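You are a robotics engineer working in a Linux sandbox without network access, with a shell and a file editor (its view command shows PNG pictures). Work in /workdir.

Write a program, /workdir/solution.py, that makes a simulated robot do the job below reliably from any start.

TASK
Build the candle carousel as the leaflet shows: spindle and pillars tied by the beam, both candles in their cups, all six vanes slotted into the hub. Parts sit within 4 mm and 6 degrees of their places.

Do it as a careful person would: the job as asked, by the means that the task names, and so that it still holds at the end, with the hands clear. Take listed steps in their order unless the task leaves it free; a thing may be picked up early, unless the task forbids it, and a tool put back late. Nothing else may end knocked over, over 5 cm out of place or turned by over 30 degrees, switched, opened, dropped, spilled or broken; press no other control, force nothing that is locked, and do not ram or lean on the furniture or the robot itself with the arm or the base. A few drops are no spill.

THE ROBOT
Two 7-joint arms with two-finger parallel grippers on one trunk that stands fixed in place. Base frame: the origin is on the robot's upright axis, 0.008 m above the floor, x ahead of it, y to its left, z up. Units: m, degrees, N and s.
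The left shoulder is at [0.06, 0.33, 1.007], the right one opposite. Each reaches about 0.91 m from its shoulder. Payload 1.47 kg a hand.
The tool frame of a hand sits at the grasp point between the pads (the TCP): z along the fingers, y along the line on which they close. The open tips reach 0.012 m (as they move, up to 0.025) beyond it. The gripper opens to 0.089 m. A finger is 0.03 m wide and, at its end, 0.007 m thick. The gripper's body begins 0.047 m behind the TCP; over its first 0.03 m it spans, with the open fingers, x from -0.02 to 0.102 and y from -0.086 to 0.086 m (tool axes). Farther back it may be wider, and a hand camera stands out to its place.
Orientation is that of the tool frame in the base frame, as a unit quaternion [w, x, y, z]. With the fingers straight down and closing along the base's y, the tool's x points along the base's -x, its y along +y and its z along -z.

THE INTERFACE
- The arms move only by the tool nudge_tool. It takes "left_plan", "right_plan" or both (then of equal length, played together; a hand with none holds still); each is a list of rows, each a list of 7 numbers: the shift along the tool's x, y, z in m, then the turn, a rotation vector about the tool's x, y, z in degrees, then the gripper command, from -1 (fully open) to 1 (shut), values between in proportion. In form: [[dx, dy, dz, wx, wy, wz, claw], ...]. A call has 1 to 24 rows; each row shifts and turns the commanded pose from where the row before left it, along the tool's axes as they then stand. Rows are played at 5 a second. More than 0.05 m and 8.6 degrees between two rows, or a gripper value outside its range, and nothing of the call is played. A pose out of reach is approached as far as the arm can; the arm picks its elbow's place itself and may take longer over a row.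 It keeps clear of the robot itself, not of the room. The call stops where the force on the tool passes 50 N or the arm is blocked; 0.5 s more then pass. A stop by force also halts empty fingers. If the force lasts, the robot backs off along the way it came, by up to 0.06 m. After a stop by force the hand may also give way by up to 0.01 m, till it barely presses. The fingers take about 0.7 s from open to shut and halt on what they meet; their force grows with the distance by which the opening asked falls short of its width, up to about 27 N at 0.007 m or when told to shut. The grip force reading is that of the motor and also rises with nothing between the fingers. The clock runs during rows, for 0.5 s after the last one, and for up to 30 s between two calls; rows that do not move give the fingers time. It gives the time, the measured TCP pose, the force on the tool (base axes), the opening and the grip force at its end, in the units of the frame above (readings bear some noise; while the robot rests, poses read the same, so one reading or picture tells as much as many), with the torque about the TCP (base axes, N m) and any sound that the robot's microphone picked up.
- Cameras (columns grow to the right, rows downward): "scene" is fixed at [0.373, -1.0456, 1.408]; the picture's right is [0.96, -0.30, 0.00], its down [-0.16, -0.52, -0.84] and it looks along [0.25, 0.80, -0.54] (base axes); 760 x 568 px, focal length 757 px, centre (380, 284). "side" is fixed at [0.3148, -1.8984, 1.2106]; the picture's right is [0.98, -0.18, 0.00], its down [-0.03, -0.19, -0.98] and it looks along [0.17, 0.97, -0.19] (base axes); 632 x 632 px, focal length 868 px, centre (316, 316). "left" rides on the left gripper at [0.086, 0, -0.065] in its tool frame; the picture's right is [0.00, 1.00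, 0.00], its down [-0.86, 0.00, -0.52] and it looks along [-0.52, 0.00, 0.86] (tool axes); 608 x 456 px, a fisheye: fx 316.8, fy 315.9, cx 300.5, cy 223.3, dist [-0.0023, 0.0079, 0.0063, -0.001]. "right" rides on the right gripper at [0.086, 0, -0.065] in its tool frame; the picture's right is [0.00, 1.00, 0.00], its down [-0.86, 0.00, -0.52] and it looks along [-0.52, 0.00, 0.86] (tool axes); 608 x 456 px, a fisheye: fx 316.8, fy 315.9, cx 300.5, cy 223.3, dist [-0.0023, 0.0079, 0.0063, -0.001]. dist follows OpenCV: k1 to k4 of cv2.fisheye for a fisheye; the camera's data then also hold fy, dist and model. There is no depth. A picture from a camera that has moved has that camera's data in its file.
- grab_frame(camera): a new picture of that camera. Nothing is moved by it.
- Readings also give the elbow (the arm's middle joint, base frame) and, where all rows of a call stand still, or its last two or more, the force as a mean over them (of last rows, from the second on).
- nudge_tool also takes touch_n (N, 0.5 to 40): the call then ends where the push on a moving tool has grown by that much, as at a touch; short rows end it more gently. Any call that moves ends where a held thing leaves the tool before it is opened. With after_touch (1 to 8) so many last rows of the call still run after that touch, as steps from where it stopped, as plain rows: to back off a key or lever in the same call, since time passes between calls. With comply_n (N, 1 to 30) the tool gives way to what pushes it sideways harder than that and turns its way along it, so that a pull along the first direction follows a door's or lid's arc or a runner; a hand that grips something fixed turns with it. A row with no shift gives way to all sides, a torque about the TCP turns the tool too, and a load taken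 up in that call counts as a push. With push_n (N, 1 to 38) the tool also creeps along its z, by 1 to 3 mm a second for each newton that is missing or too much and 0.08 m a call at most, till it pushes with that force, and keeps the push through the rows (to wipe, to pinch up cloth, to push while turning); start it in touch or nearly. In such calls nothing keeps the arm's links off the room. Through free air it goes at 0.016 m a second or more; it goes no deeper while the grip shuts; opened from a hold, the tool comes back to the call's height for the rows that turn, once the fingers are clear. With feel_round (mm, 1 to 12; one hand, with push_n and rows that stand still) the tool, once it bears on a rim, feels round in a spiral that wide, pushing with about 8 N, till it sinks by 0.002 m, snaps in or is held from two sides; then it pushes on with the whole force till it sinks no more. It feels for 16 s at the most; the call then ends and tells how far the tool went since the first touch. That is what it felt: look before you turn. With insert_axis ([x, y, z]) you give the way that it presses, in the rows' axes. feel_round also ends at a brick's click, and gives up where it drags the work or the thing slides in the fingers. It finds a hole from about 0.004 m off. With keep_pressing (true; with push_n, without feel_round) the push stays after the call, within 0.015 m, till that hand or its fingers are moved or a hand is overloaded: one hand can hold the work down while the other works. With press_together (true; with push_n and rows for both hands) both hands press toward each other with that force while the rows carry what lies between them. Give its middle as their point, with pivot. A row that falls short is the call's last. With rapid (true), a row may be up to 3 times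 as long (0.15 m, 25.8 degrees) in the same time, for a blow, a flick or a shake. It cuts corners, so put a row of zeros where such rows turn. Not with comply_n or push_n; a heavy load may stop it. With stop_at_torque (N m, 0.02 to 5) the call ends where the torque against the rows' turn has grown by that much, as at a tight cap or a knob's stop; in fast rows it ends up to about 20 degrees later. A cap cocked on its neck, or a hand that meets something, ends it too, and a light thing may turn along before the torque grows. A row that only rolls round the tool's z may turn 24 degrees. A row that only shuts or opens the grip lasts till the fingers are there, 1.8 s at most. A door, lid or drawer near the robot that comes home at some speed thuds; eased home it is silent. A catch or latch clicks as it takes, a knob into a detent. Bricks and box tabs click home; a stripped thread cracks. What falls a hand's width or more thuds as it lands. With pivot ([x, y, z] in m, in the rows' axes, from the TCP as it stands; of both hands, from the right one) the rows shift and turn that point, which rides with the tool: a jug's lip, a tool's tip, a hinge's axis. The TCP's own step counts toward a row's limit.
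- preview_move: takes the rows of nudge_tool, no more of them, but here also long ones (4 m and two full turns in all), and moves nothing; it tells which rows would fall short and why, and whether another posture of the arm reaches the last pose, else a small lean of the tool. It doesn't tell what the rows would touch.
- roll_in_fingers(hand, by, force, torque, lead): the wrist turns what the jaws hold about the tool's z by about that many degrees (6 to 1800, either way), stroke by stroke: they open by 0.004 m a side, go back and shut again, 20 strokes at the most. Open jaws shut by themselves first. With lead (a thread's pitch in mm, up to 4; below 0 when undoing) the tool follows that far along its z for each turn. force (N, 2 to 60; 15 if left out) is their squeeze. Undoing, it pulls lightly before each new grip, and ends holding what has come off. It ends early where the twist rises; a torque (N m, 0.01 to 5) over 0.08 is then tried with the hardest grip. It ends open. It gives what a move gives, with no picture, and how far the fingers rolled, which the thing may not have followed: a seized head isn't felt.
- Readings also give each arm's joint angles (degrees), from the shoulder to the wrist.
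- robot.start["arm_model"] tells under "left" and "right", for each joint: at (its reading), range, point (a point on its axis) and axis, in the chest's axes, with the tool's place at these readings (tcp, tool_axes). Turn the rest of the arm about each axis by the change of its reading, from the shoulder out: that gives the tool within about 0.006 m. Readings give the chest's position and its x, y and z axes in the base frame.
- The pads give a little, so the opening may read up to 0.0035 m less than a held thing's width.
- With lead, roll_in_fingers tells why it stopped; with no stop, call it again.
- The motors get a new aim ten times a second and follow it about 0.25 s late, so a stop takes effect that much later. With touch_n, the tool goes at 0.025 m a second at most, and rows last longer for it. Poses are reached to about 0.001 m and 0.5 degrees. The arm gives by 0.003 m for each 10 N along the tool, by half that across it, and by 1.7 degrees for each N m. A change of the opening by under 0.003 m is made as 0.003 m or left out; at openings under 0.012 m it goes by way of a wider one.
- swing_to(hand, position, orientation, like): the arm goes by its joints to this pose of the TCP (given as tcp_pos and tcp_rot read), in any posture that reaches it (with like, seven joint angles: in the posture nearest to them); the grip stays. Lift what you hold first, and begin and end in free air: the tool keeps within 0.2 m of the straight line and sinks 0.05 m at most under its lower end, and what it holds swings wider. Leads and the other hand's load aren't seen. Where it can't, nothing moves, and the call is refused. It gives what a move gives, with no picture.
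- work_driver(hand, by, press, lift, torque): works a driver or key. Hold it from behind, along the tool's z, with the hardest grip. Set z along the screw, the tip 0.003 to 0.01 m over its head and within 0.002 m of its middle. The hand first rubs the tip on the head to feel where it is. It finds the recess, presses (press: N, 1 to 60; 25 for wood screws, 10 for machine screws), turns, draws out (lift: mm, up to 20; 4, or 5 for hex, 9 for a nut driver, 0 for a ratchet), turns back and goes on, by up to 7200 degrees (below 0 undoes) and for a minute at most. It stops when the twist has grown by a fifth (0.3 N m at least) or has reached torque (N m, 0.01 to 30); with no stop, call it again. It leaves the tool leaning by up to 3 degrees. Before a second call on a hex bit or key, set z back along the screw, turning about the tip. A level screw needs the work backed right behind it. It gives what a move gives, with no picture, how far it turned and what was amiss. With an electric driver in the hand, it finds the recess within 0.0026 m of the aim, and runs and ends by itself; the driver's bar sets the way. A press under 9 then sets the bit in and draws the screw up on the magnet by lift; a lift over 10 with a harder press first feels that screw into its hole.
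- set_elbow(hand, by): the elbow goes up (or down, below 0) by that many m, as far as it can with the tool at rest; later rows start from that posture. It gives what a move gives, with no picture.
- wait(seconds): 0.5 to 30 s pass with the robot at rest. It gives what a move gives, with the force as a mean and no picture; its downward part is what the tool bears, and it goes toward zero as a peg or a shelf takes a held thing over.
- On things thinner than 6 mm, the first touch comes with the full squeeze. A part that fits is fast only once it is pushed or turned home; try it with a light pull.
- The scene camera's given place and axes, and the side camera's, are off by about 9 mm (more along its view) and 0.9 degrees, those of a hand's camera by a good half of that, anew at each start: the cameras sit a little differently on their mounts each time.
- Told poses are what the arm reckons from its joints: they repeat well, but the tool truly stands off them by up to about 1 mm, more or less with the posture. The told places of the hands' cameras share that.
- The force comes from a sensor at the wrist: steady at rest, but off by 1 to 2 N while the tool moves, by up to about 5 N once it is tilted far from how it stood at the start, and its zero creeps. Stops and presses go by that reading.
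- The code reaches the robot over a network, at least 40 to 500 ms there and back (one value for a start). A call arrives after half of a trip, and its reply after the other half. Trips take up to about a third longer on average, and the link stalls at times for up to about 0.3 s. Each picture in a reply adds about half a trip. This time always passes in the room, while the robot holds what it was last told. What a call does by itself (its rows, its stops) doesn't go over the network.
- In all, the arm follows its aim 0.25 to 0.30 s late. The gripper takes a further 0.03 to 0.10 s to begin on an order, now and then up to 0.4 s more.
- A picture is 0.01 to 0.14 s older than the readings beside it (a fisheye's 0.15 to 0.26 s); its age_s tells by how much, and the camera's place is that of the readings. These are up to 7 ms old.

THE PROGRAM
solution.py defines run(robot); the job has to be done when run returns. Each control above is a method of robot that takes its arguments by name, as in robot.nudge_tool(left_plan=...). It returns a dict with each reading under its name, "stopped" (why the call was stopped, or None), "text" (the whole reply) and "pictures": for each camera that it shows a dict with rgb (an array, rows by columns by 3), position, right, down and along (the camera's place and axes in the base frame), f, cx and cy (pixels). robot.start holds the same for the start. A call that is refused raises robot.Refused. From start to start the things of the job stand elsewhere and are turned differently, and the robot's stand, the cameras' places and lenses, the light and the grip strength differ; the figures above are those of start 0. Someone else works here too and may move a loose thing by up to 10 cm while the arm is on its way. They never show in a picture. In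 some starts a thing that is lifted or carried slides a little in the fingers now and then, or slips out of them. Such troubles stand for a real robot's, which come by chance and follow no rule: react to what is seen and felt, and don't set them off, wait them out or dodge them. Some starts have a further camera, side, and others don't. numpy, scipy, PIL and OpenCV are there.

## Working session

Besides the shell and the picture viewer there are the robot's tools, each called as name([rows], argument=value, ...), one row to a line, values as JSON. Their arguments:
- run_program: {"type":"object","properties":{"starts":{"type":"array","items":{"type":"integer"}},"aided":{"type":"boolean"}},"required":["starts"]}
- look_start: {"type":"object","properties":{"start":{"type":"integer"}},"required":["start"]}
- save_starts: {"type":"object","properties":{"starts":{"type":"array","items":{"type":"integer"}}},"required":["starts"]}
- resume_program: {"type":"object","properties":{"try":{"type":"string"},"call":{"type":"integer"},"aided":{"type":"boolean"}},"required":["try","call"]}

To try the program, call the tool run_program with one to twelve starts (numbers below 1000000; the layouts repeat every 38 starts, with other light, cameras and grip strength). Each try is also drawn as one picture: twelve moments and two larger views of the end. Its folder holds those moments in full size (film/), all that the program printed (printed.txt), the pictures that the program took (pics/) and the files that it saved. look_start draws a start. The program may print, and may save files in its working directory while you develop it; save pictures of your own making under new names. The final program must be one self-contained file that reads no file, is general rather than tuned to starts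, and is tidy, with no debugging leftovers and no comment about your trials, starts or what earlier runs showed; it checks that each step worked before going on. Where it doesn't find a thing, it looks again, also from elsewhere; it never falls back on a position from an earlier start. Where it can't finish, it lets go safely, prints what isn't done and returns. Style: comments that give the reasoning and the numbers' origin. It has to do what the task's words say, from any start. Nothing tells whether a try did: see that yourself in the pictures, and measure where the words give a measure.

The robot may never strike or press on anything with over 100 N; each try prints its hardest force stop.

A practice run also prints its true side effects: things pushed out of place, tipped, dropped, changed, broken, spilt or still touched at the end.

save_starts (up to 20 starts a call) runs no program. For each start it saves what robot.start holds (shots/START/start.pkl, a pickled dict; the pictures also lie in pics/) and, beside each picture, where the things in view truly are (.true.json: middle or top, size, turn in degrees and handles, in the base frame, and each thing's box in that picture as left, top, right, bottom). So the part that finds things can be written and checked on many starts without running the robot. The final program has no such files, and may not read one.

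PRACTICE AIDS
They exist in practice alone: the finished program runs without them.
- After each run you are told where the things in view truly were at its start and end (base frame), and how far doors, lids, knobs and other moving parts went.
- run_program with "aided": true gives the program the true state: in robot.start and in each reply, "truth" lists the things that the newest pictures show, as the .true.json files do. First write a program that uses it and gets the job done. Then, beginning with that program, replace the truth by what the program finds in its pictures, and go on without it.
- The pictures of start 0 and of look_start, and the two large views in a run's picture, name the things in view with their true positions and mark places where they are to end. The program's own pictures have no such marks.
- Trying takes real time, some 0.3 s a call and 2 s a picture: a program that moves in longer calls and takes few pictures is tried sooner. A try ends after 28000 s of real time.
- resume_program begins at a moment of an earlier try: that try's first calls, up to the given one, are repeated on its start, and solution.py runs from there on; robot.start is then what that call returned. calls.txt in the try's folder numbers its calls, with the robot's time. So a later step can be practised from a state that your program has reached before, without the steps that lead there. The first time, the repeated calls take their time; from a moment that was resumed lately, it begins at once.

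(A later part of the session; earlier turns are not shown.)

```bash
cd /workdir && ls && wc -l src/*.py && cat build.sh && cat tap.py && cat ed.py
```

```text
build.sh
dev.py
ed.py
ex5.py
ex6.py
ex7.py
ex8.py
ex9.py
mont.py
o1.txt
o2.txt
old
pics
runs
shots
sn.py
solution.py
src
start0
t10.py
t11.py
t12.py
t13.py
t14.py
t15.py
t5.py
t6.py
t7.py
t8.py
t9.py
tap.py
tp.py
truth.py
v
   100 src/a_geom.py
   161 src/b_shape.py
   308 src/c_parts.py
   293 src/d_vision.py
   158 src/e_search.py
   213 src/f_arm.py
   207 src/g_cell.py
   255 src/h_scene.py
   122 src/i_plan.py
   329 src/j_job.py
  2146 total
#!/bin/sh
cd /workdir; cat src/*.py "$@" > solution.py


# ---- dev only ----
import pickle as _pk, time as _time, traceback as _tb
_run = run
_logf = None
def log(*a):
    global _logf
    if _logf is None: _logf = open('log.txt', 'w')
    print(f'[{_Tap.n} {_Tap.t:.0f}s]', *a, file=_logf, flush=True)
def mmdeg(T): return untwist(T)*[1e3,1e3,1e3,57.3,57.3,57.3]
class _Tap:
    n = 0; t = 0
    def __init__(s, r):
        s.start = dict(r.start); s.start['pictures'] = dict(r.start.get('pictures') or {})
        for n in ('left', 'right'):
            if n not in s.start['pictures']: s.start['pictures'][n] = r.grab_frame(camera=n)['pictures'][n]
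        s._r = r; s.Refused = r.Refused; s._f = open('tape.pkl', 'wb'); _pk.dump(s.start, s._f); s.truth = r.start.get('truth')
    def __getattr__(s, name):
        def call(**k):
            _Tap.n += 1
            try: rep = getattr(s._r, name)(**k)
            except s.Refused as e:
                _pk.dump((name, k, str(e)), s._f); s._f.flush(); log('REFUSED', name, e); raise
            c = dict(rep); c['pictures'] = {n: {a: b for a, b in p.items() if a != 'rgb'} for n, p in rep.get('pictures', {}).items()}
            _pk.dump((name, k, c), s._f); s._f.flush(); _Tap.t = rep.get('t', _Tap.t); s.truth = rep.get('truth'); s.last = rep
            return rep
        return call
def run(robot):
    np.set_printoptions(precision=2, suppress=True, linewidth=200)
    t0 = _time.time()
    try: _run(_Tap(robot))
    except Exception: log(_tb.format_exc()); print(_tb.format_exc()[-400:])
    log('END real', round(_time.time() - t0), 'cpu', round(_time.process_time()))
def snap(views, things, others):
    ims = []
    for view in views:
        im = cv2.resize(view.picture['rgb'][..., ::-1], None, fx=3, fy=3, interpolation=cv2.INTER_CUBIC)
        for t in trace_all([view], things, others, 2):
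            pl, cl = t.nearest_edges(np.zeros(t.count))
            for q, e, c in zip(view.pixels(apply(view.place(t.thing), t.points)), pl, cl):
                cv2.circle(im, tuple(int(v) for v in np.round((q * 3 + 1) * 16)), 22, (0,255,0) if abs(e) < .5 and c > .2 else (0,255,255) if abs(e) < 1 and c > .1 else (255,0,255), -1, cv2.LINE_AA, 4)
        ims.append(im)
    cv2.imwrite(f'snap{_Tap.n:03d}.jpg', np.hstack(ims), [1, 85])
    cs = [np.clip(v.pixels(v.place(things[-1])[:3, 3]) * 3, 320, [1824 - 320, 1368 - 320]).astype(int) for v in views]
    cv2.imwrite(f'zoom{_Tap.n:03d}.jpg', np.hstack([im[y-300:y+300, x-300:x+300] for im, (x, y) in zip(ims, cs)]), [1, 92])
def sub(p,*pairs):
    import glob
    p=glob.glob('/workdir/src/'+p+'*')[0]; s=open(p).read()
    for a,b in zip(pairs[::2],pairs[1::2]):
        if isinstance(a,tuple):
            assert s.count(a[0])==1,(p,a[0],s.count(a[0])); i=s.index(a[0]); j=s.index(a[1],i+1) if a[1] else len(s); s=s[:i]+b+s[j:]
        else:
            assert s.count(a)==1,(p,a,s.count(a)); s=s.replace(a,b)
    open(p,'w').write(s)
```

```bash
cd /workdir && cat src/a_geom.py src/b_shape.py src/c_parts.py
```

```text
import collections
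import contextlib
import functools
import itertools

import cv2
import numpy as np
from scipy.linalg import block_diag
from scipy.sparse.csgraph import dijkstra
from scipy.spatial import cKDTree
from scipy.spatial.distance import cdist
from scipy.spatial.transform import Rotation

MM = 0.001
X, Y, Z = np.eye(3)


# ======================================================================================
# Poses: 4 x 4 matrices, metres and degrees
# ======================================================================================

def shift(x=0.0, y=0.0, z=0.0):
    pose = np.eye(4)
    pose[:3, 3] = x, y, z
    return pose


def turn(axis, degrees):
    pose = np.eye(4)
    pose[:3, :3] = cv2.Rodrigues(np.radians(degrees) * np.asarray(axis, float))[0]
    return pose


def frame(origin, z_axis, x_hint):
    """The pose at origin with that z axis, and its x axis as near to x_hint as can be."""
    z_axis = unit(z_axis)
    y_axis = unit(np.cross(z_axis, x_hint))
    pose = shift(*origin)
    pose[:3, :3] = np.column_stack([np.cross(y_axis, z_axis), y_axis, z_axis])
    return pose


def twist(vector):
    """The pose made by a shift (m) and a rotation vector (radians)."""
    pose = shift(*vector[:3])
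    pose[:3, :3] = cv2.Rodrigues(np.array(vector[3:], float))[0]
    return pose


def untwist(pose):
    return np.r_[pose[:3, 3], Rotation.from_matrix(pose[:3, :3]).as_rotvec()]


def inverse(pose):
    result = np.eye(4)
    result[:3, :3] = pose[:3, :3].T
    result[:3, 3] = -pose[:3, 3] @ pose[:3, :3]
    return result


def apply(pose, points):
    return np.asarray(points) @ pose[:3, :3].T + pose[:3, 3]


def rotate(pose, vectors):
    return np.asarray(vectors) @ pose[:3, :3].T


def length(vectors):
    return np.sqrt(np.einsum('...i,...i', vectors, vectors))


def unit(vectors):
    return np.asarray(vectors) / np.maximum(length(vectors), 1e-12)[..., None]


def apart(a, b):
    """Distance and angle between two poses."""
    step = untwist(inverse(a) @ b)
    return length(step[:3]), np.degrees(length(step[3:]))


def between(a, b, share):
    return a @ twist(share * untwist(inverse(a) @ b))


def angle_between(a, b):
    return np.degrees(np.arccos(np.clip(np.sum(unit(a) * unit(b), -1), -1, 1)))


def bearing(vector):
    return np.degrees(np.arctan2(vector[1], vector[0]))


def heading(degrees):
    return np.array([np.cos(np.radians(degrees)), np.sin(np.radians(degrees)), 0.0])


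def wrap(degrees, period=360):
    return (degrees + period / 2) % period - period / 2


# ======================================================================================
# Shapes: the edges that a picture shows of a thing, and the solids that it fills
# ======================================================================================

class Shape:
    """A rigid thing. The builders take millimetres; all that is stored is in metres.

    edges:  points on its edges, each with its tangent and the normals of the two faces
    flanks: slices of turned surfaces, whose outline depends on where the camera is
    solids: boxes and cylinders, for hiding what is behind and for keeping clear
    """

    def __init__(self, name):
        self.name = name
        self.edges, self.edge_paints = [], []
        self.flanks, self.flank_paints = [], []
        self.solids, self.solid_paints = [], []

    def edge(self, start, end, face_a, face_b, paint, pose=np.eye(4)):
        start, end = np.array(start, float), np.array(end, float)
        size = length(end - start)
        count = int(np.clip(round(size / 2.3), 1, 14))
        # Corners are rounded by the lens's blur, so the points keep off both ends.
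        margin = min(0.7, 0.25 * size) / size
        for share in margin + (1 - 2 * margin) * (np.arange(count) + 0.5) / count:
            point = apply(pose, (start + share * (end - start)) * MM)
            self.edges.append([point, *rotate(pose, unit([end - start, face_a, face_b]))])
            self.edge_paints.append(paint)

    def prism(self, outline, bottom, top, paint, pose=np.eye(4), lid=True, walls=True,
              skip=()):
        """The edges of an anticlockwise outline drawn out along z, less the sides in skip."""
        corners = np.c_[np.array(outline, float), np.zeros(len(outline))]
        following = np.roll(corners, -1, 0)
        normals = unit(np.cross(following - corners, Z))
        for i, (a, b) in enumerate(zip(corners, following)):
            if lid and i not in skip:
                self.edge(a + top * Z, b + top * Z, Z, normals[i], paint, pose)
            if walls and i not in skip:
                self.edge(a + bottom * Z, b + bottom * Z, -Z, normals[i], paint, pose)
            if walls and top - bottom > 4 and np.cross(normals[i - 1], normals[i])[2] > 0.5:
                self.edge(a + bottom * Z, a + top * Z, normals[i - 1], normals[i], paint, pose)

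    def lathe(self, profile, paint, at=(0, 0), rims=(), solid=True, flanks=True):
        """A turned profile of (radius, height), anticlockwise; rims lists its sharp corners."""
        profile = np.array(profile, float)
        steps = np.diff(profile, axis=0)
        centre = np.array([*at, 0.0])
        for i in rims:
            radius, height = profile[i]
            count = int(np.clip(radius * 2.5, 16, 64))
            for angle in np.arange(count) * 360 / count:
                out = heading(angle)
                faces = [unit(dz * out - dr * Z) for dr, dz in steps[i - 1:i + 1]]
                self.edges.append([(centre + radius * out + height * Z) * MM,
                                   np.cross(Z, out), *faces])
                self.edge_paints.append(paint)
        for (radius, height), (dr, dz) in zip(profile, steps):
            count = int(np.clip(round(dz / 2.3), 0, 20)) if flanks else 0
            for share in (np.arange(count) + 0.8) / (count + 0.6):
                self.flanks.append([*(centre + (height + share * dz) * Z) * MM,
                                    (radius + share * dr) * MM, dr / dz])
                self.flank_paints.append(paint)
            if solid and dz > 0.9:
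                self.cylinder(min(radius, radius + dr), height, height + dz, paint, at)

    def box(self, xs, ys, zs, paint, pose=np.eye(4), round_=False):
        spans = np.array([xs, ys, zs], float) * MM
        half = np.abs(spans[:, 1] - spans[:, 0]) / 2
        self.solids.append((inverse(pose @ shift(*spans.mean(1))), half, round_))
        self.solid_paints.append(paint)

    def slab(self, xs, ys, zs, paint, pose=np.eye(4)):
        """A box with all its edges."""
        self.prism([(xs[0], ys[0]), (xs[1], ys[0]), (xs[1], ys[1]), (xs[0], ys[1])], *zs, paint, pose)
        self.box(xs, ys, zs, paint, pose)

    def cylinder(self, radius, bottom, top, paint, at=(0, 0)):
        self.box((at[0] - radius, at[0] + radius), (at[1] - radius, at[1] + radius),
                 (bottom, top), paint, round_=True)

    def finish(self):
        self.edges = np.array(self.edges, float).reshape(-1, 4, 3)
        self.flanks = np.array(self.flanks, float).reshape(-1, 5)
        self.edge_paints = np.array(self.edge_paints, int)
        self.flank_paints = np.array(self.flank_paints, int)
        self.into, self.halves, self.round = (np.array(c) for c in zip(*self.solids))
        signs = np.array(list(itertools.product((-1, 1), repeat=3)))
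        corners = np.vstack([apply(inverse(into), signs * half) for into, half, _ in self.solids])
        self.middle = (corners.min(0) + corners.max(0)) / 2
        self.extent = (corners.max(0) - corners.min(0)) / 2
        self.radius = length(corners - self.middle).max()
        self.balls = np.vstack([self.fill(*solid) for solid in self.solids])
        return self

    @staticmethod
    def fill(into, half, round_):
        """Balls (x, y, z, radius) that stand for a solid; they bulge a little to cover its edges."""
        radius = max(half.min(), 3 * MM)
        lines = [np.linspace(-room, room, 1 + int(np.ceil(room / (0.75 * radius))))
                 for room in np.maximum(half - radius, 0)]
        centres = np.array(list(itertools.product(*lines)))
        if round_:
            centres = centres[length(centres[:, :2]) <= max(half[0] - 0.5 * radius, 0)]
        return np.c_[apply(inverse(into), centres), np.full(len(centres), 1.25 * radius)]

    def distances(self, points):
        """Signed distances of points (in the shape's frame) from each of its solids."""
        result = np.empty((len(self.solids), len(points)))
        for row, (into, half, round_) in zip(result, self.solids):
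            local = into[:3, :3] @ points.T + into[:3, 3:]
            over = np.abs(local) - half[:, None]
            if round_:
                over = np.array([np.hypot(local[0], local[1]) - half[0], over[2]])
            row[:] = length(np.maximum(over, 0).T) + np.minimum(over.max(0), 0)
        return result

    def distance(self, points):
        return self.distances(points).min(0)

    def hides(self, eye, points, grow):
        """Which of the sight lines from eye to points pass through the solids, grown so much."""
        start = (self.into[:, :3, :3] @ eye + self.into[:, :3, 3])[:, None]
        ray = (points - eye) @ self.into[:, :3, :3].transpose(0, 2, 1) + 1e-12
        half = np.maximum(self.halves + grow, 1e-5)[:, None]
        first, second = (-half - start) / ray, (half - start) / ray
        enter, leave = np.minimum(first, second).max(2), np.maximum(first, second).min(2)
        flat = (ray[..., :2] ** 2).sum(2)
        nearest = -(ray[..., :2] * start[..., :2]).sum(2) / flat
        chord = nearest ** 2 - ((start[..., :2] ** 2).sum(2) - half[..., 0] ** 2) / flat
        chord = np.where(self.round[:, None], np.sign(chord) * np.sqrt(np.abs(chord)), np.inf)
        enter, leave = np.maximum(enter, nearest - chord), np.minimum(leave, nearest + chord)
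        return (np.maximum(enter, 0) < np.minimum(leave, 1)).any(0)

    def outline(self, eye):
        """The edges seen from eye: points, unit vectors across the edge (outward), paints,
        and whether the edge stands against a background or is a crease between two faces."""
        points, tangents, face_a, face_b = self.edges.transpose(1, 0, 2)
        to_eye = unit(eye - points)
        facing = np.array([(face_a * to_eye).sum(1), (face_b * to_eye).sum(1)])
        # Next to a face seen edge on, a crease melts into the outline and can't be told from it.
        crease = (facing.min(0) > 0.2) & ((face_a * face_b).sum(1) < 0.6)
        shown = (facing.max(0) > 0.03) & ((facing.min(0) < 0) | crease)
        groups = [(points[shown], tangents[shown], (face_a + face_b)[shown],
                   self.edge_paints[shown], facing.min(0)[shown] < 0)]
        centres, radii, slopes = self.flanks[:, :3], self.flanks[:, 3:4], self.flanks[:, 4:]
        level = (eye - centres) * [1, 1, 0]
        cosine = (radii + slopes * (eye - centres)[:, 2:]) / (length(level)[:, None] + 1e-9)
        shown = np.abs(cosine[:, 0]) < 0.8
        sine = np.sqrt(np.maximum(1 - cosine ** 2, 0))
        for side in (-1, 1):
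            out = cosine * unit(level) + side * sine * np.cross(Z, unit(level))
            groups.append(((centres + radii * out)[shown], unit(Z + slopes * out)[shown],
                           out[shown], self.flank_paints[shown], shown[shown]))
        points, tangents, outward, paints, free = (np.concatenate(c) for c in zip(*groups))
        across = np.cross(unit(points - eye), tangents)
        shown = (length(across) > 0.25) & ~self.hides(eye, points, -0.15 * MM)
        across = unit(across) * np.where((across * outward).sum(1) < 0, -1, 1)[:, None]
        return points[shown], across[shown], paints[shown], free[shown]


# ======================================================================================
# The parts: paints, measures (mm, taken from close pictures) and ways to hold them
# ======================================================================================

ANY, RED, WOOD, BROWN, BRASS, WHITE, BLACK, BLUE = range(8)


def ramp(values, zero, one):
    return np.clip((values - zero) / (one - zero), 0, 1)


def hues(rgb):
    """Log ratios of red and of blue to green, which shade and exposure leave alone."""
    logs = np.log(cv2.GaussianBlur(rgb.astype(np.float32), (0, 0), 0.7) + 6)
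    return logs[..., [0, 2]] - logs[..., [1]]


def colour_cast(rgb):
    """How far a camera's hues are off, going by the blue table top."""
    hue = hues(rgb)
    blue = hue[(hue[..., 1] - hue[..., 0] > 0.15) & (rgb[..., 1] > 50)]
    return np.median(blue, 0) - [-0.18, 0.15] if len(blue) > 10000 else np.zeros(2)


def paint_maps(rgb, cast):
    """For each paint, how well each pixel matches it; the bounds lie between the paints' hues."""
    red, blue = (hues(rgb) - cast.astype(np.float32)).transpose(2, 0, 1)
    bright = rgb.max(2).astype(np.float32)
    warm, ruddy = ramp(red - blue, 0.15, 0.35), red + 0.7 * blue
    return np.array([
        np.full(red.shape, 0.7),
        ramp(red + 1.3 * blue, 0.2, 0.45),
        warm * ramp(ruddy, 0.135, 0.085) * ramp(ruddy, -0.17, -0.09),
        warm * ramp(ruddy, 0.07, 0.12) * ramp(ruddy, 0.45, 0.3),
        warm * ramp(ruddy, -0.03, -0.15),
        ramp(np.hypot(red - 0.03, blue + 0.05), 0.18, 0.1) * ramp(bright, 55, 85),
        ramp(bright, 90, 60),
        ramp(blue - red, 0.05, 0.15)], np.float32)


SOCKET_SPAN, CUP_SPAN = 68, 71            # from the base's middle, along its x and its y
PLATE_TOP, SOCKET_TOP, BEARING_TOP = 18.7, 34, 38
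PEG, PILLAR_LENGTH, SPINDLE_LENGTH = 12, 166, 200
BEAM_HEIGHT = 13
HUB_FLAT, HUB_HEIGHT = 26, 22
VANE_HALF = 5.9                           # half the height and width of a vane's root
BLADE_TWIST = 35


def mirrored(half):
    """An outline from its half at negative y."""
    return half + [(x, -y) for x, y in half[::-1] if y]


def base_shape():
    shape = Shape('base')
    shape.lathe([(0, 3), (97, 3), (97, 9.6), (91.7, 9.6), (91.7, PLATE_TOP), (0, PLATE_TOP)],
                BROWN, rims=(1, 2, 4), flanks=False)
    for side in (-1, 1):
        shape.lathe([(11.8, PLATE_TOP), (11.8, 33.7), (5, 33.7), (5, PLATE_TOP)],
                    RED, (side * SOCKET_SPAN, 0), rims=(1, 2))
        shape.lathe([(16.4, PLATE_TOP), (16.4, 24.2), (10, 24.2), (10, 33.8), (7.7, 33.8)],
                    BRASS, (0, side * CUP_SPAN), rims=(1, 3))
    shape.lathe([(8.8, PLATE_TOP), (8.8, BEARING_TOP), (3, BEARING_TOP)], BRASS, rims=(1,))
    return shape.finish()


def spindle_shape():
    shape = Shape('spindle')
    shape.lathe([(0, 0), (2.4, 0), (2.4, 23.3)], ANY, rims=(1,))
    shape.lathe([(0, 23.3), (43.8, 23.3), (43.8, 27.7), (0, 27.7)], WHITE, rims=(1, 2))
    shape.lathe([(6.5, 27.7), (6.5, 133.5), (0, 133.5)], WOOD, rims=(1,))
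    shape.lathe([(2.5, 133.5), (2.5, 199.6), (0, 199.6)], ANY, rims=(1,))
    # The figures on the disc may stand any way round, so they count as one drum.
    shape.cylinder(38, 33, 46, ANY)
    shape.cylinder(32, 46, 72, ANY)
    return shape.finish()


def pillar_shape():
    shape = Shape('pillar')
    foot = [(0, 0.3), (4.45, 0.3), (4.45, 12.3), (9, 12.3), (9, 20), (6.4, 25), (8.3, 30), (7, 35)]
    shape.lathe(foot + [(r, PILLAR_LENGTH - z) for r, z in foot[::-1]], WOOD, rims=(1, 3, 12, 14))
    return shape.finish()


def candle_shape():
    shape = Shape('candle')
    shape.lathe([(0, 0), (6.9, 0), (6.9, 63.6), (1, 72), (0, 72)], RED, rims=(1, 2))
    return shape.finish()


def beam_shape():
    shape = Shape('beam')
    shape.slab((-83.9, 83.9), (-11.95, 11.95), (0.1, BEAM_HEIGHT - 0.1), RED)
    for x, radius in ((-SOCKET_SPAN, 4.7), (0, 2.9), (SOCKET_SPAN, 4.7)):
        shape.lathe([(11, BEAM_HEIGHT), (radius, BEAM_HEIGHT), (radius, 0), (11, 0)],
                    RED, (x, 0), rims=(1, 2))
    return shape.finish()


SLOT = mirrored([(0, -2.9), (-3.7, -2.9), (-3.7, -5.3), (-10.3, -5.3)])


def hub_shape():
    shape = Shape('hub')
    half_side = HUB_FLAT * np.tan(np.pi / 6)
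    side = np.array([(0, -half_side)] + SLOT) + [HUB_FLAT, 0]
    outline = np.vstack([side @ turn(Z, 60 * k)[:2, :2].T for k in range(6)])
    shape.prism(outline, 0, HUB_HEIGHT, RED, walls=False)
    shape.prism(outline[::len(side)], 0, HUB_HEIGHT, RED, lid=False)
    shape.lathe([(3, 10), (3, 0), (10, 0)], RED, rims=(1,))
    for k in range(3):
        shape.box((-HUB_FLAT, HUB_FLAT), (-half_side, half_side), (0, HUB_HEIGHT), RED, turn(Z, 60 * k))
    return shape.finish()


def vane_shape():
    """The origin lies in the slot's mouth, x runs to the blade's tip."""
    shape = Shape('vane')
    heights = (-VANE_HALF, VANE_HALF)
    shape.prism(mirrored([(-9.7, -4.78), (-4, -4.78), (-4, -2.53), (0.6, -2.53)]), *heights,
                WOOD, skip=(3,))
    shape.prism(mirrored([(0.6, -2.53), (0.6, -VANE_HALF), (24, -VANE_HALF)]), -5.65, 5.65,
                WOOD, skip=(5,))
    shape.box((-9.7, -4), (-4.78, 4.78), heights, WOOD)
    shape.box((-5, 2), (-2.53, 2.53), heights, WOOD)
    shape.box((0.6, 24), heights, (-5.65, 5.65), WOOD)
    blade = turn(X, BLADE_TWIST)
    shape.prism(mirrored([(24, -7.8), (74.2, -19.7), (82, -11.9), (84.1, 0)]), -1.2, 1.2,
                WOOD, blade, skip=(6,))
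    for start, end, half_width in ((23, 82, 7.6), (35, 82, 10.4), (48, 80, 13.5), (61, 77, 16.6)):
        shape.box((start, end), (-half_width, half_width), (-1.2, 1.2), WOOD, blade)
    return shape.finish()


def plank_shape(name, long, wide, high):
    shape = Shape(name)
    shape.slab((-long / 2, long / 2), (-wide / 2, wide / 2), (0, high), BROWN)
    return shape.finish()


def leaflet_shape():
    """A tent of card whose printed side faces -y."""
    shape = Shape('leaflet')
    front = shift(y=-96 * MM) @ turn(X, -20)
    shape.prism([(-210, 0), (210, 0), (210, 2), (-210, 2)], 0, 281, WHITE, front)
    # Its foot stands out against the table; the rest is as pale as the wall behind it.
    shape.box((-210, 210), (0, 3), (0, 30), WHITE, front)
    shape.box((-210, 210), (0, 3), (30, 281), ANY, front)
    shape.box((-210, 210), (-3, 0), (0, 281), ANY, shift(y=96 * MM) @ turn(X, 20))
    return shape.finish()


def finger_root(gap):
    """A finger hangs on a 55 mm link, so it comes forward as it shuts (mm along the tool's z)."""
    return -90.9 + np.sqrt(55 ** 2 - (gap / 2 - 9) ** 2)


FINGER_LENGTH, FINGER_HALF = 59.5, 15


@functools.lru_cache(64)
def hand_shape(gap):
    """The gripper in the tool frame at an opening in mm, with its camera and the last link."""
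    shape = Shape('hand')
    y, z = gap / 2, finger_root(gap)
    for side in (turn(Z, 0), turn(Z, 180)):
        finger = side @ shift(0, (y + 0.1) * MM, z * MM)
        pad = [(-14.6, 24), (14.6, 24), (14.6, 57.4), (12.6, 59.4), (-12.6, 59.4), (-14.6, 57.4)]
        shape.prism(pad, -6.8, 0, BLACK, finger @ turn(X, 90), walls=False, skip=(0, 2, 4))
        for x in (-1, 1):
            shape.edge((16 * x, 6.8, 47), (16 * x, 6.8, 57), x * X, Y, BLACK, finger)
            shape.edge((15.3 * x, 2, 59), (15.3 * x, 7, 59), x * X, Z, BLACK, finger)
            shape.edge((14 * x, 8, 43.45), (14 * x, 11, 43.45), x * X, Z, BLACK, finger)
        shape.box((-14.6, 14.6), (0, 6.8), (36, 58.8), BLACK, finger)
        shape.box((-14, 14), (0.5, 11.5), (15, 43.4), BLACK, finger)
        shape.box((-16, 16), (3, 22), (6, 24), BLACK, finger)
        shape.box((-12, 12), (12, 34), (-8, 12), BLACK, finger)
        for start, end, half_width in (((0, 35, -91), (0, y + 26, z), 7),
                                       ((0, 20, -76), (0, y + 11, z + 15), 16)):
            link = side @ frame(np.array(start) * MM, np.subtract(end, start), X)
            shape.box((-half_width, half_width), (-7, 7), (0, 55), BLACK, link)
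    shape.box((-21, 21), (-50, 50), (-110, -47), WHITE)
    shape.box((-32, 32), (-48, 48), (-150, -88), WHITE)
    shape.cylinder(40, -290, -135, WHITE)
    shape.box((-62, -30), (-16, 16), (-114, -72), BLACK)
    shape.finish()
    # The camera and its stalk are there to be kept clear of; they hide nothing from the camera.
    stalk = np.array([(93, 0, -75, 27), (68, 0, -102, 13), (50, 0, -118, 13)]) * MM
    shape.balls = np.vstack([shape.balls, stalk])
    return shape


BASE, SPINDLE, PILLAR, CANDLE = base_shape(), spindle_shape(), pillar_shape(), candle_shape()
BEAM, HUB, VANE = beam_shape(), hub_shape(), vane_shape()
RAIL, BLOCK = plank_shape('rail', 276, 40, 26), plank_shape('block', 280, 60, 23)
LEAFLET = leaflet_shape()
RODS = SPINDLE, PILLAR, CANDLE

DOWN = turn(X, 180)    # fingers down, camera toward +x


def raised(mm):
    return shift(z=mm * MM)


# How each thing can rest above the table top, and the turn after which it looks the same again.
# The first are the ways in which the kit is laid out; the others come of a fall.
RESTS = {
    BASE: [(raised(0), 180)], RAIL: [(raised(0), 180)], BLOCK: [(raised(0), 180)],
    LEAFLET: [(turn(Z, -160), 140)],
    SPINDLE: [(raised(0), 1), (raised(1.2) @ turn(Y, 29.5), 360), (raised(49) @ turn(Y, 103.5), 360)],
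    PILLAR: [(raised(10), 1), (raised(9) @ turn(Y, 90), 180)],
    CANDLE: [(raised(5), 1), (raised(0), 1), (raised(7) @ turn(Y, 90), 360)],
    BEAM: [(raised(0), 180), (raised(12) @ turn(X, 90), 180)],
    HUB: [(raised(0), 60), (raised(HUB_HEIGHT) @ turn(X, 180), 60), (raised(HUB_FLAT) @ turn(Y, 90), 360)],
    VANE: [(raised(20.1) @ turn(Y, 3), 360), (raised(11) @ turn(Y, 6.5) @ turn(X, -33.5), 360)],
}
LAID_OUT = {shape: rests[:2 if shape in (SPINDLE, HUB, VANE) else 1] for shape, rests in RESTS.items()}
# The rests in which a part is put down to be taken anew.
LAYOVERS = {SPINDLE: RESTS[SPINDLE][1:2], PILLAR: RESTS[PILLAR][1:], CANDLE: RESTS[CANDLE][1:],
            BEAM: RESTS[BEAM], HUB: RESTS[HUB], VANE: RESTS[VANE][1:]}

ROUND = [turn(Z, angle) for angle in range(0, 360, 15)]
# The poses, in a part's own frame, in which it is the same as before.
SYMMETRIES = {
    SPINDLE: ROUND, CANDLE: ROUND, BASE: ROUND,
    PILLAR: ROUND + [raised(PILLAR_LENGTH) @ turn(X, 180) @ spin for spin in ROUND],
    BEAM: [side @ spin for side in (raised(0), raised(BEAM_HEIGHT) @ turn(X, 180)) for spin in ROUND[::12]],
    HUB: ROUND[::4], VANE: [turn(X, 0), turn(X, 180)],
}

# The leaflet's steps in their order: where each part sits on the base, or a vane on the hub.
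NEEDLE_TIP, HUB_HOLE = 220.2, 16
SEATS = {
    SPINDLE: [raised(NEEDLE_TIP - SPINDLE_LENGTH)],
    PILLAR: [shift(x=side * SOCKET_SPAN * MM) @ raised(21) for side in (-1, 1)],
    CANDLE: [shift(y=side * CUP_SPAN * MM) @ raised(20.3) for side in (-1, 1)],
    BEAM: [raised(174.6)],
    HUB: [raised(NEEDLE_TIP - HUB_HOLE)],
    VANE: [turn(Z, 60 * k) @ shift(x=25.85 * MM) @ raised(16.1) for k in range(6)],
}
# The turns about its upright axis with which a part may go into its seat.
SPINS = {SPINDLE: ROUND, PILLAR: ROUND, CANDLE: ROUND, BEAM: ROUND[::12], HUB: ROUND, VANE: ROUND[:1]}


class Grasp:
    """The tool's pose on a part, the fingers closing along the part's y on width (mm).

    The tool points down, leaning toward +x by pitch. The fingers' lowest corner, or for a
    pitch of 0 the middle of their ends, lies at (x, z). They open by slack a side to get there.
    """

    def __init__(self, width, pitch, x, z, slack, cost=0.0, turned=np.eye(4), firm=True):
        tip = finger_root(width) + FINGER_LENGTH
        self.pose = (turned @ shift(x * MM, 0, z * MM) @ turn(Y, -pitch) @ DOWN
                     @ shift(np.sign(pitch) * FINGER_HALF * MM, 0, -tip * MM))
        self.width, self.gap, self.cost, self.firm = width, width + 2 * slack, cost, firm
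        self.pitch = pitch  # DEV


def crossing(width, height, pitch, beyond, cost=0.0):
    """A grasp on a rod along z, which the tool's axis crosses at height, beyond (mm) from the tips."""
    sine, cosine = np.sin(np.radians(pitch)), np.cos(np.radians(pitch))
    return Grasp(width, pitch, beyond * sine - np.sign(pitch) * FINGER_HALF * cosine,
                 height - beyond * cosine - FINGER_HALF * abs(sine), 8, cost)


def rod_grasps(width, height, pitches):
    """Deep grasps, and shallow ones whose tips end 5.5 mm past the axis, for a rod that lies."""
    shallow = [(pitch, (5.5 - FINGER_HALF * np.cos(np.radians(pitch))) / abs(np.sin(np.radians(pitch))))
               for pitch in (-60, -45, 45, 60, 75, 90)]
    return ([crossing(width, height, pitch, 12, 0.4 * (pitch < 0)) for pitch in pitches]
            + [crossing(width, height, pitch, beyond, 2.0 - abs(pitch) / 90) for pitch, beyond in shallow])


def slab_grasps(width, lowest, turned):
    """Grasps on a flat part, with the pads' patch about its middle."""
    return [Grasp(width, pitch, np.sign(pitch) * (abs(pitch) - 45) / 3.5, lowest, 7,
                  (abs(pitch) / 70) ** 2 + 0.3 * (pitch < 0), turn(Z, turned)) for pitch in (-35, -20, 0, 20, 35, 50, 62)]


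def vane_grasps():
    """A finger is wider than a vane's root, so only its corner dips in between hub and blade,
    with the camera over the tenon. The loose grasps pinch a lying vane by its root's edges."""
    grasps = []
    for z, pitches, cost in ((-3.5, (35, 42, 50, 58), 0.0), (-1.0, (24, 32, 40, 50, 58), 0.8)):
        for pitch in pitches:
            slope = np.tan(np.radians(pitch))
            nearest, farthest = (6.6 - z) / slope, 21.8 - (5.5 - z) * slope
            grasps.append(Grasp(2 * VANE_HALF, pitch, -(nearest + farthest) / 2, z, 3,
                                cost + ((pitch - 40) / 30) ** 2, turn(Z, 180)))
    for roll, pitch, end in itertools.product((18, 34, 50), (-25, 0, 25, 45), (0, 180)):
        grasps.append(Grasp(15.5, pitch, (11 if pitch else 8) * np.cos(np.radians(end)), -5.5, 7,
                            1.0 + abs(roll - 34) / 30, turn(X, roll) @ turn(Z, end), firm=False))
    return grasps


GRASPS = {
    SPINDLE: rod_grasps(13, 112, (-45, -30, 30, 45, 60, 75)),
    PILLAR: rod_grasps(14, 100, (-40, 35, 50, 65, 80)) + [crossing(18, 148, pitch, 12, 1.5) for pitch in (0, 20)],
    CANDLE: rod_grasps(14, 52, (-30, -15, 0, 15, 30, 45, 60)),
    BEAM: slab_grasps(24, 2, 0), HUB: slab_grasps(2 * HUB_FLAT, 3, 30), VANE: vane_grasps(),
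}
HANDLES = GRASPS[VANE][:4]
```

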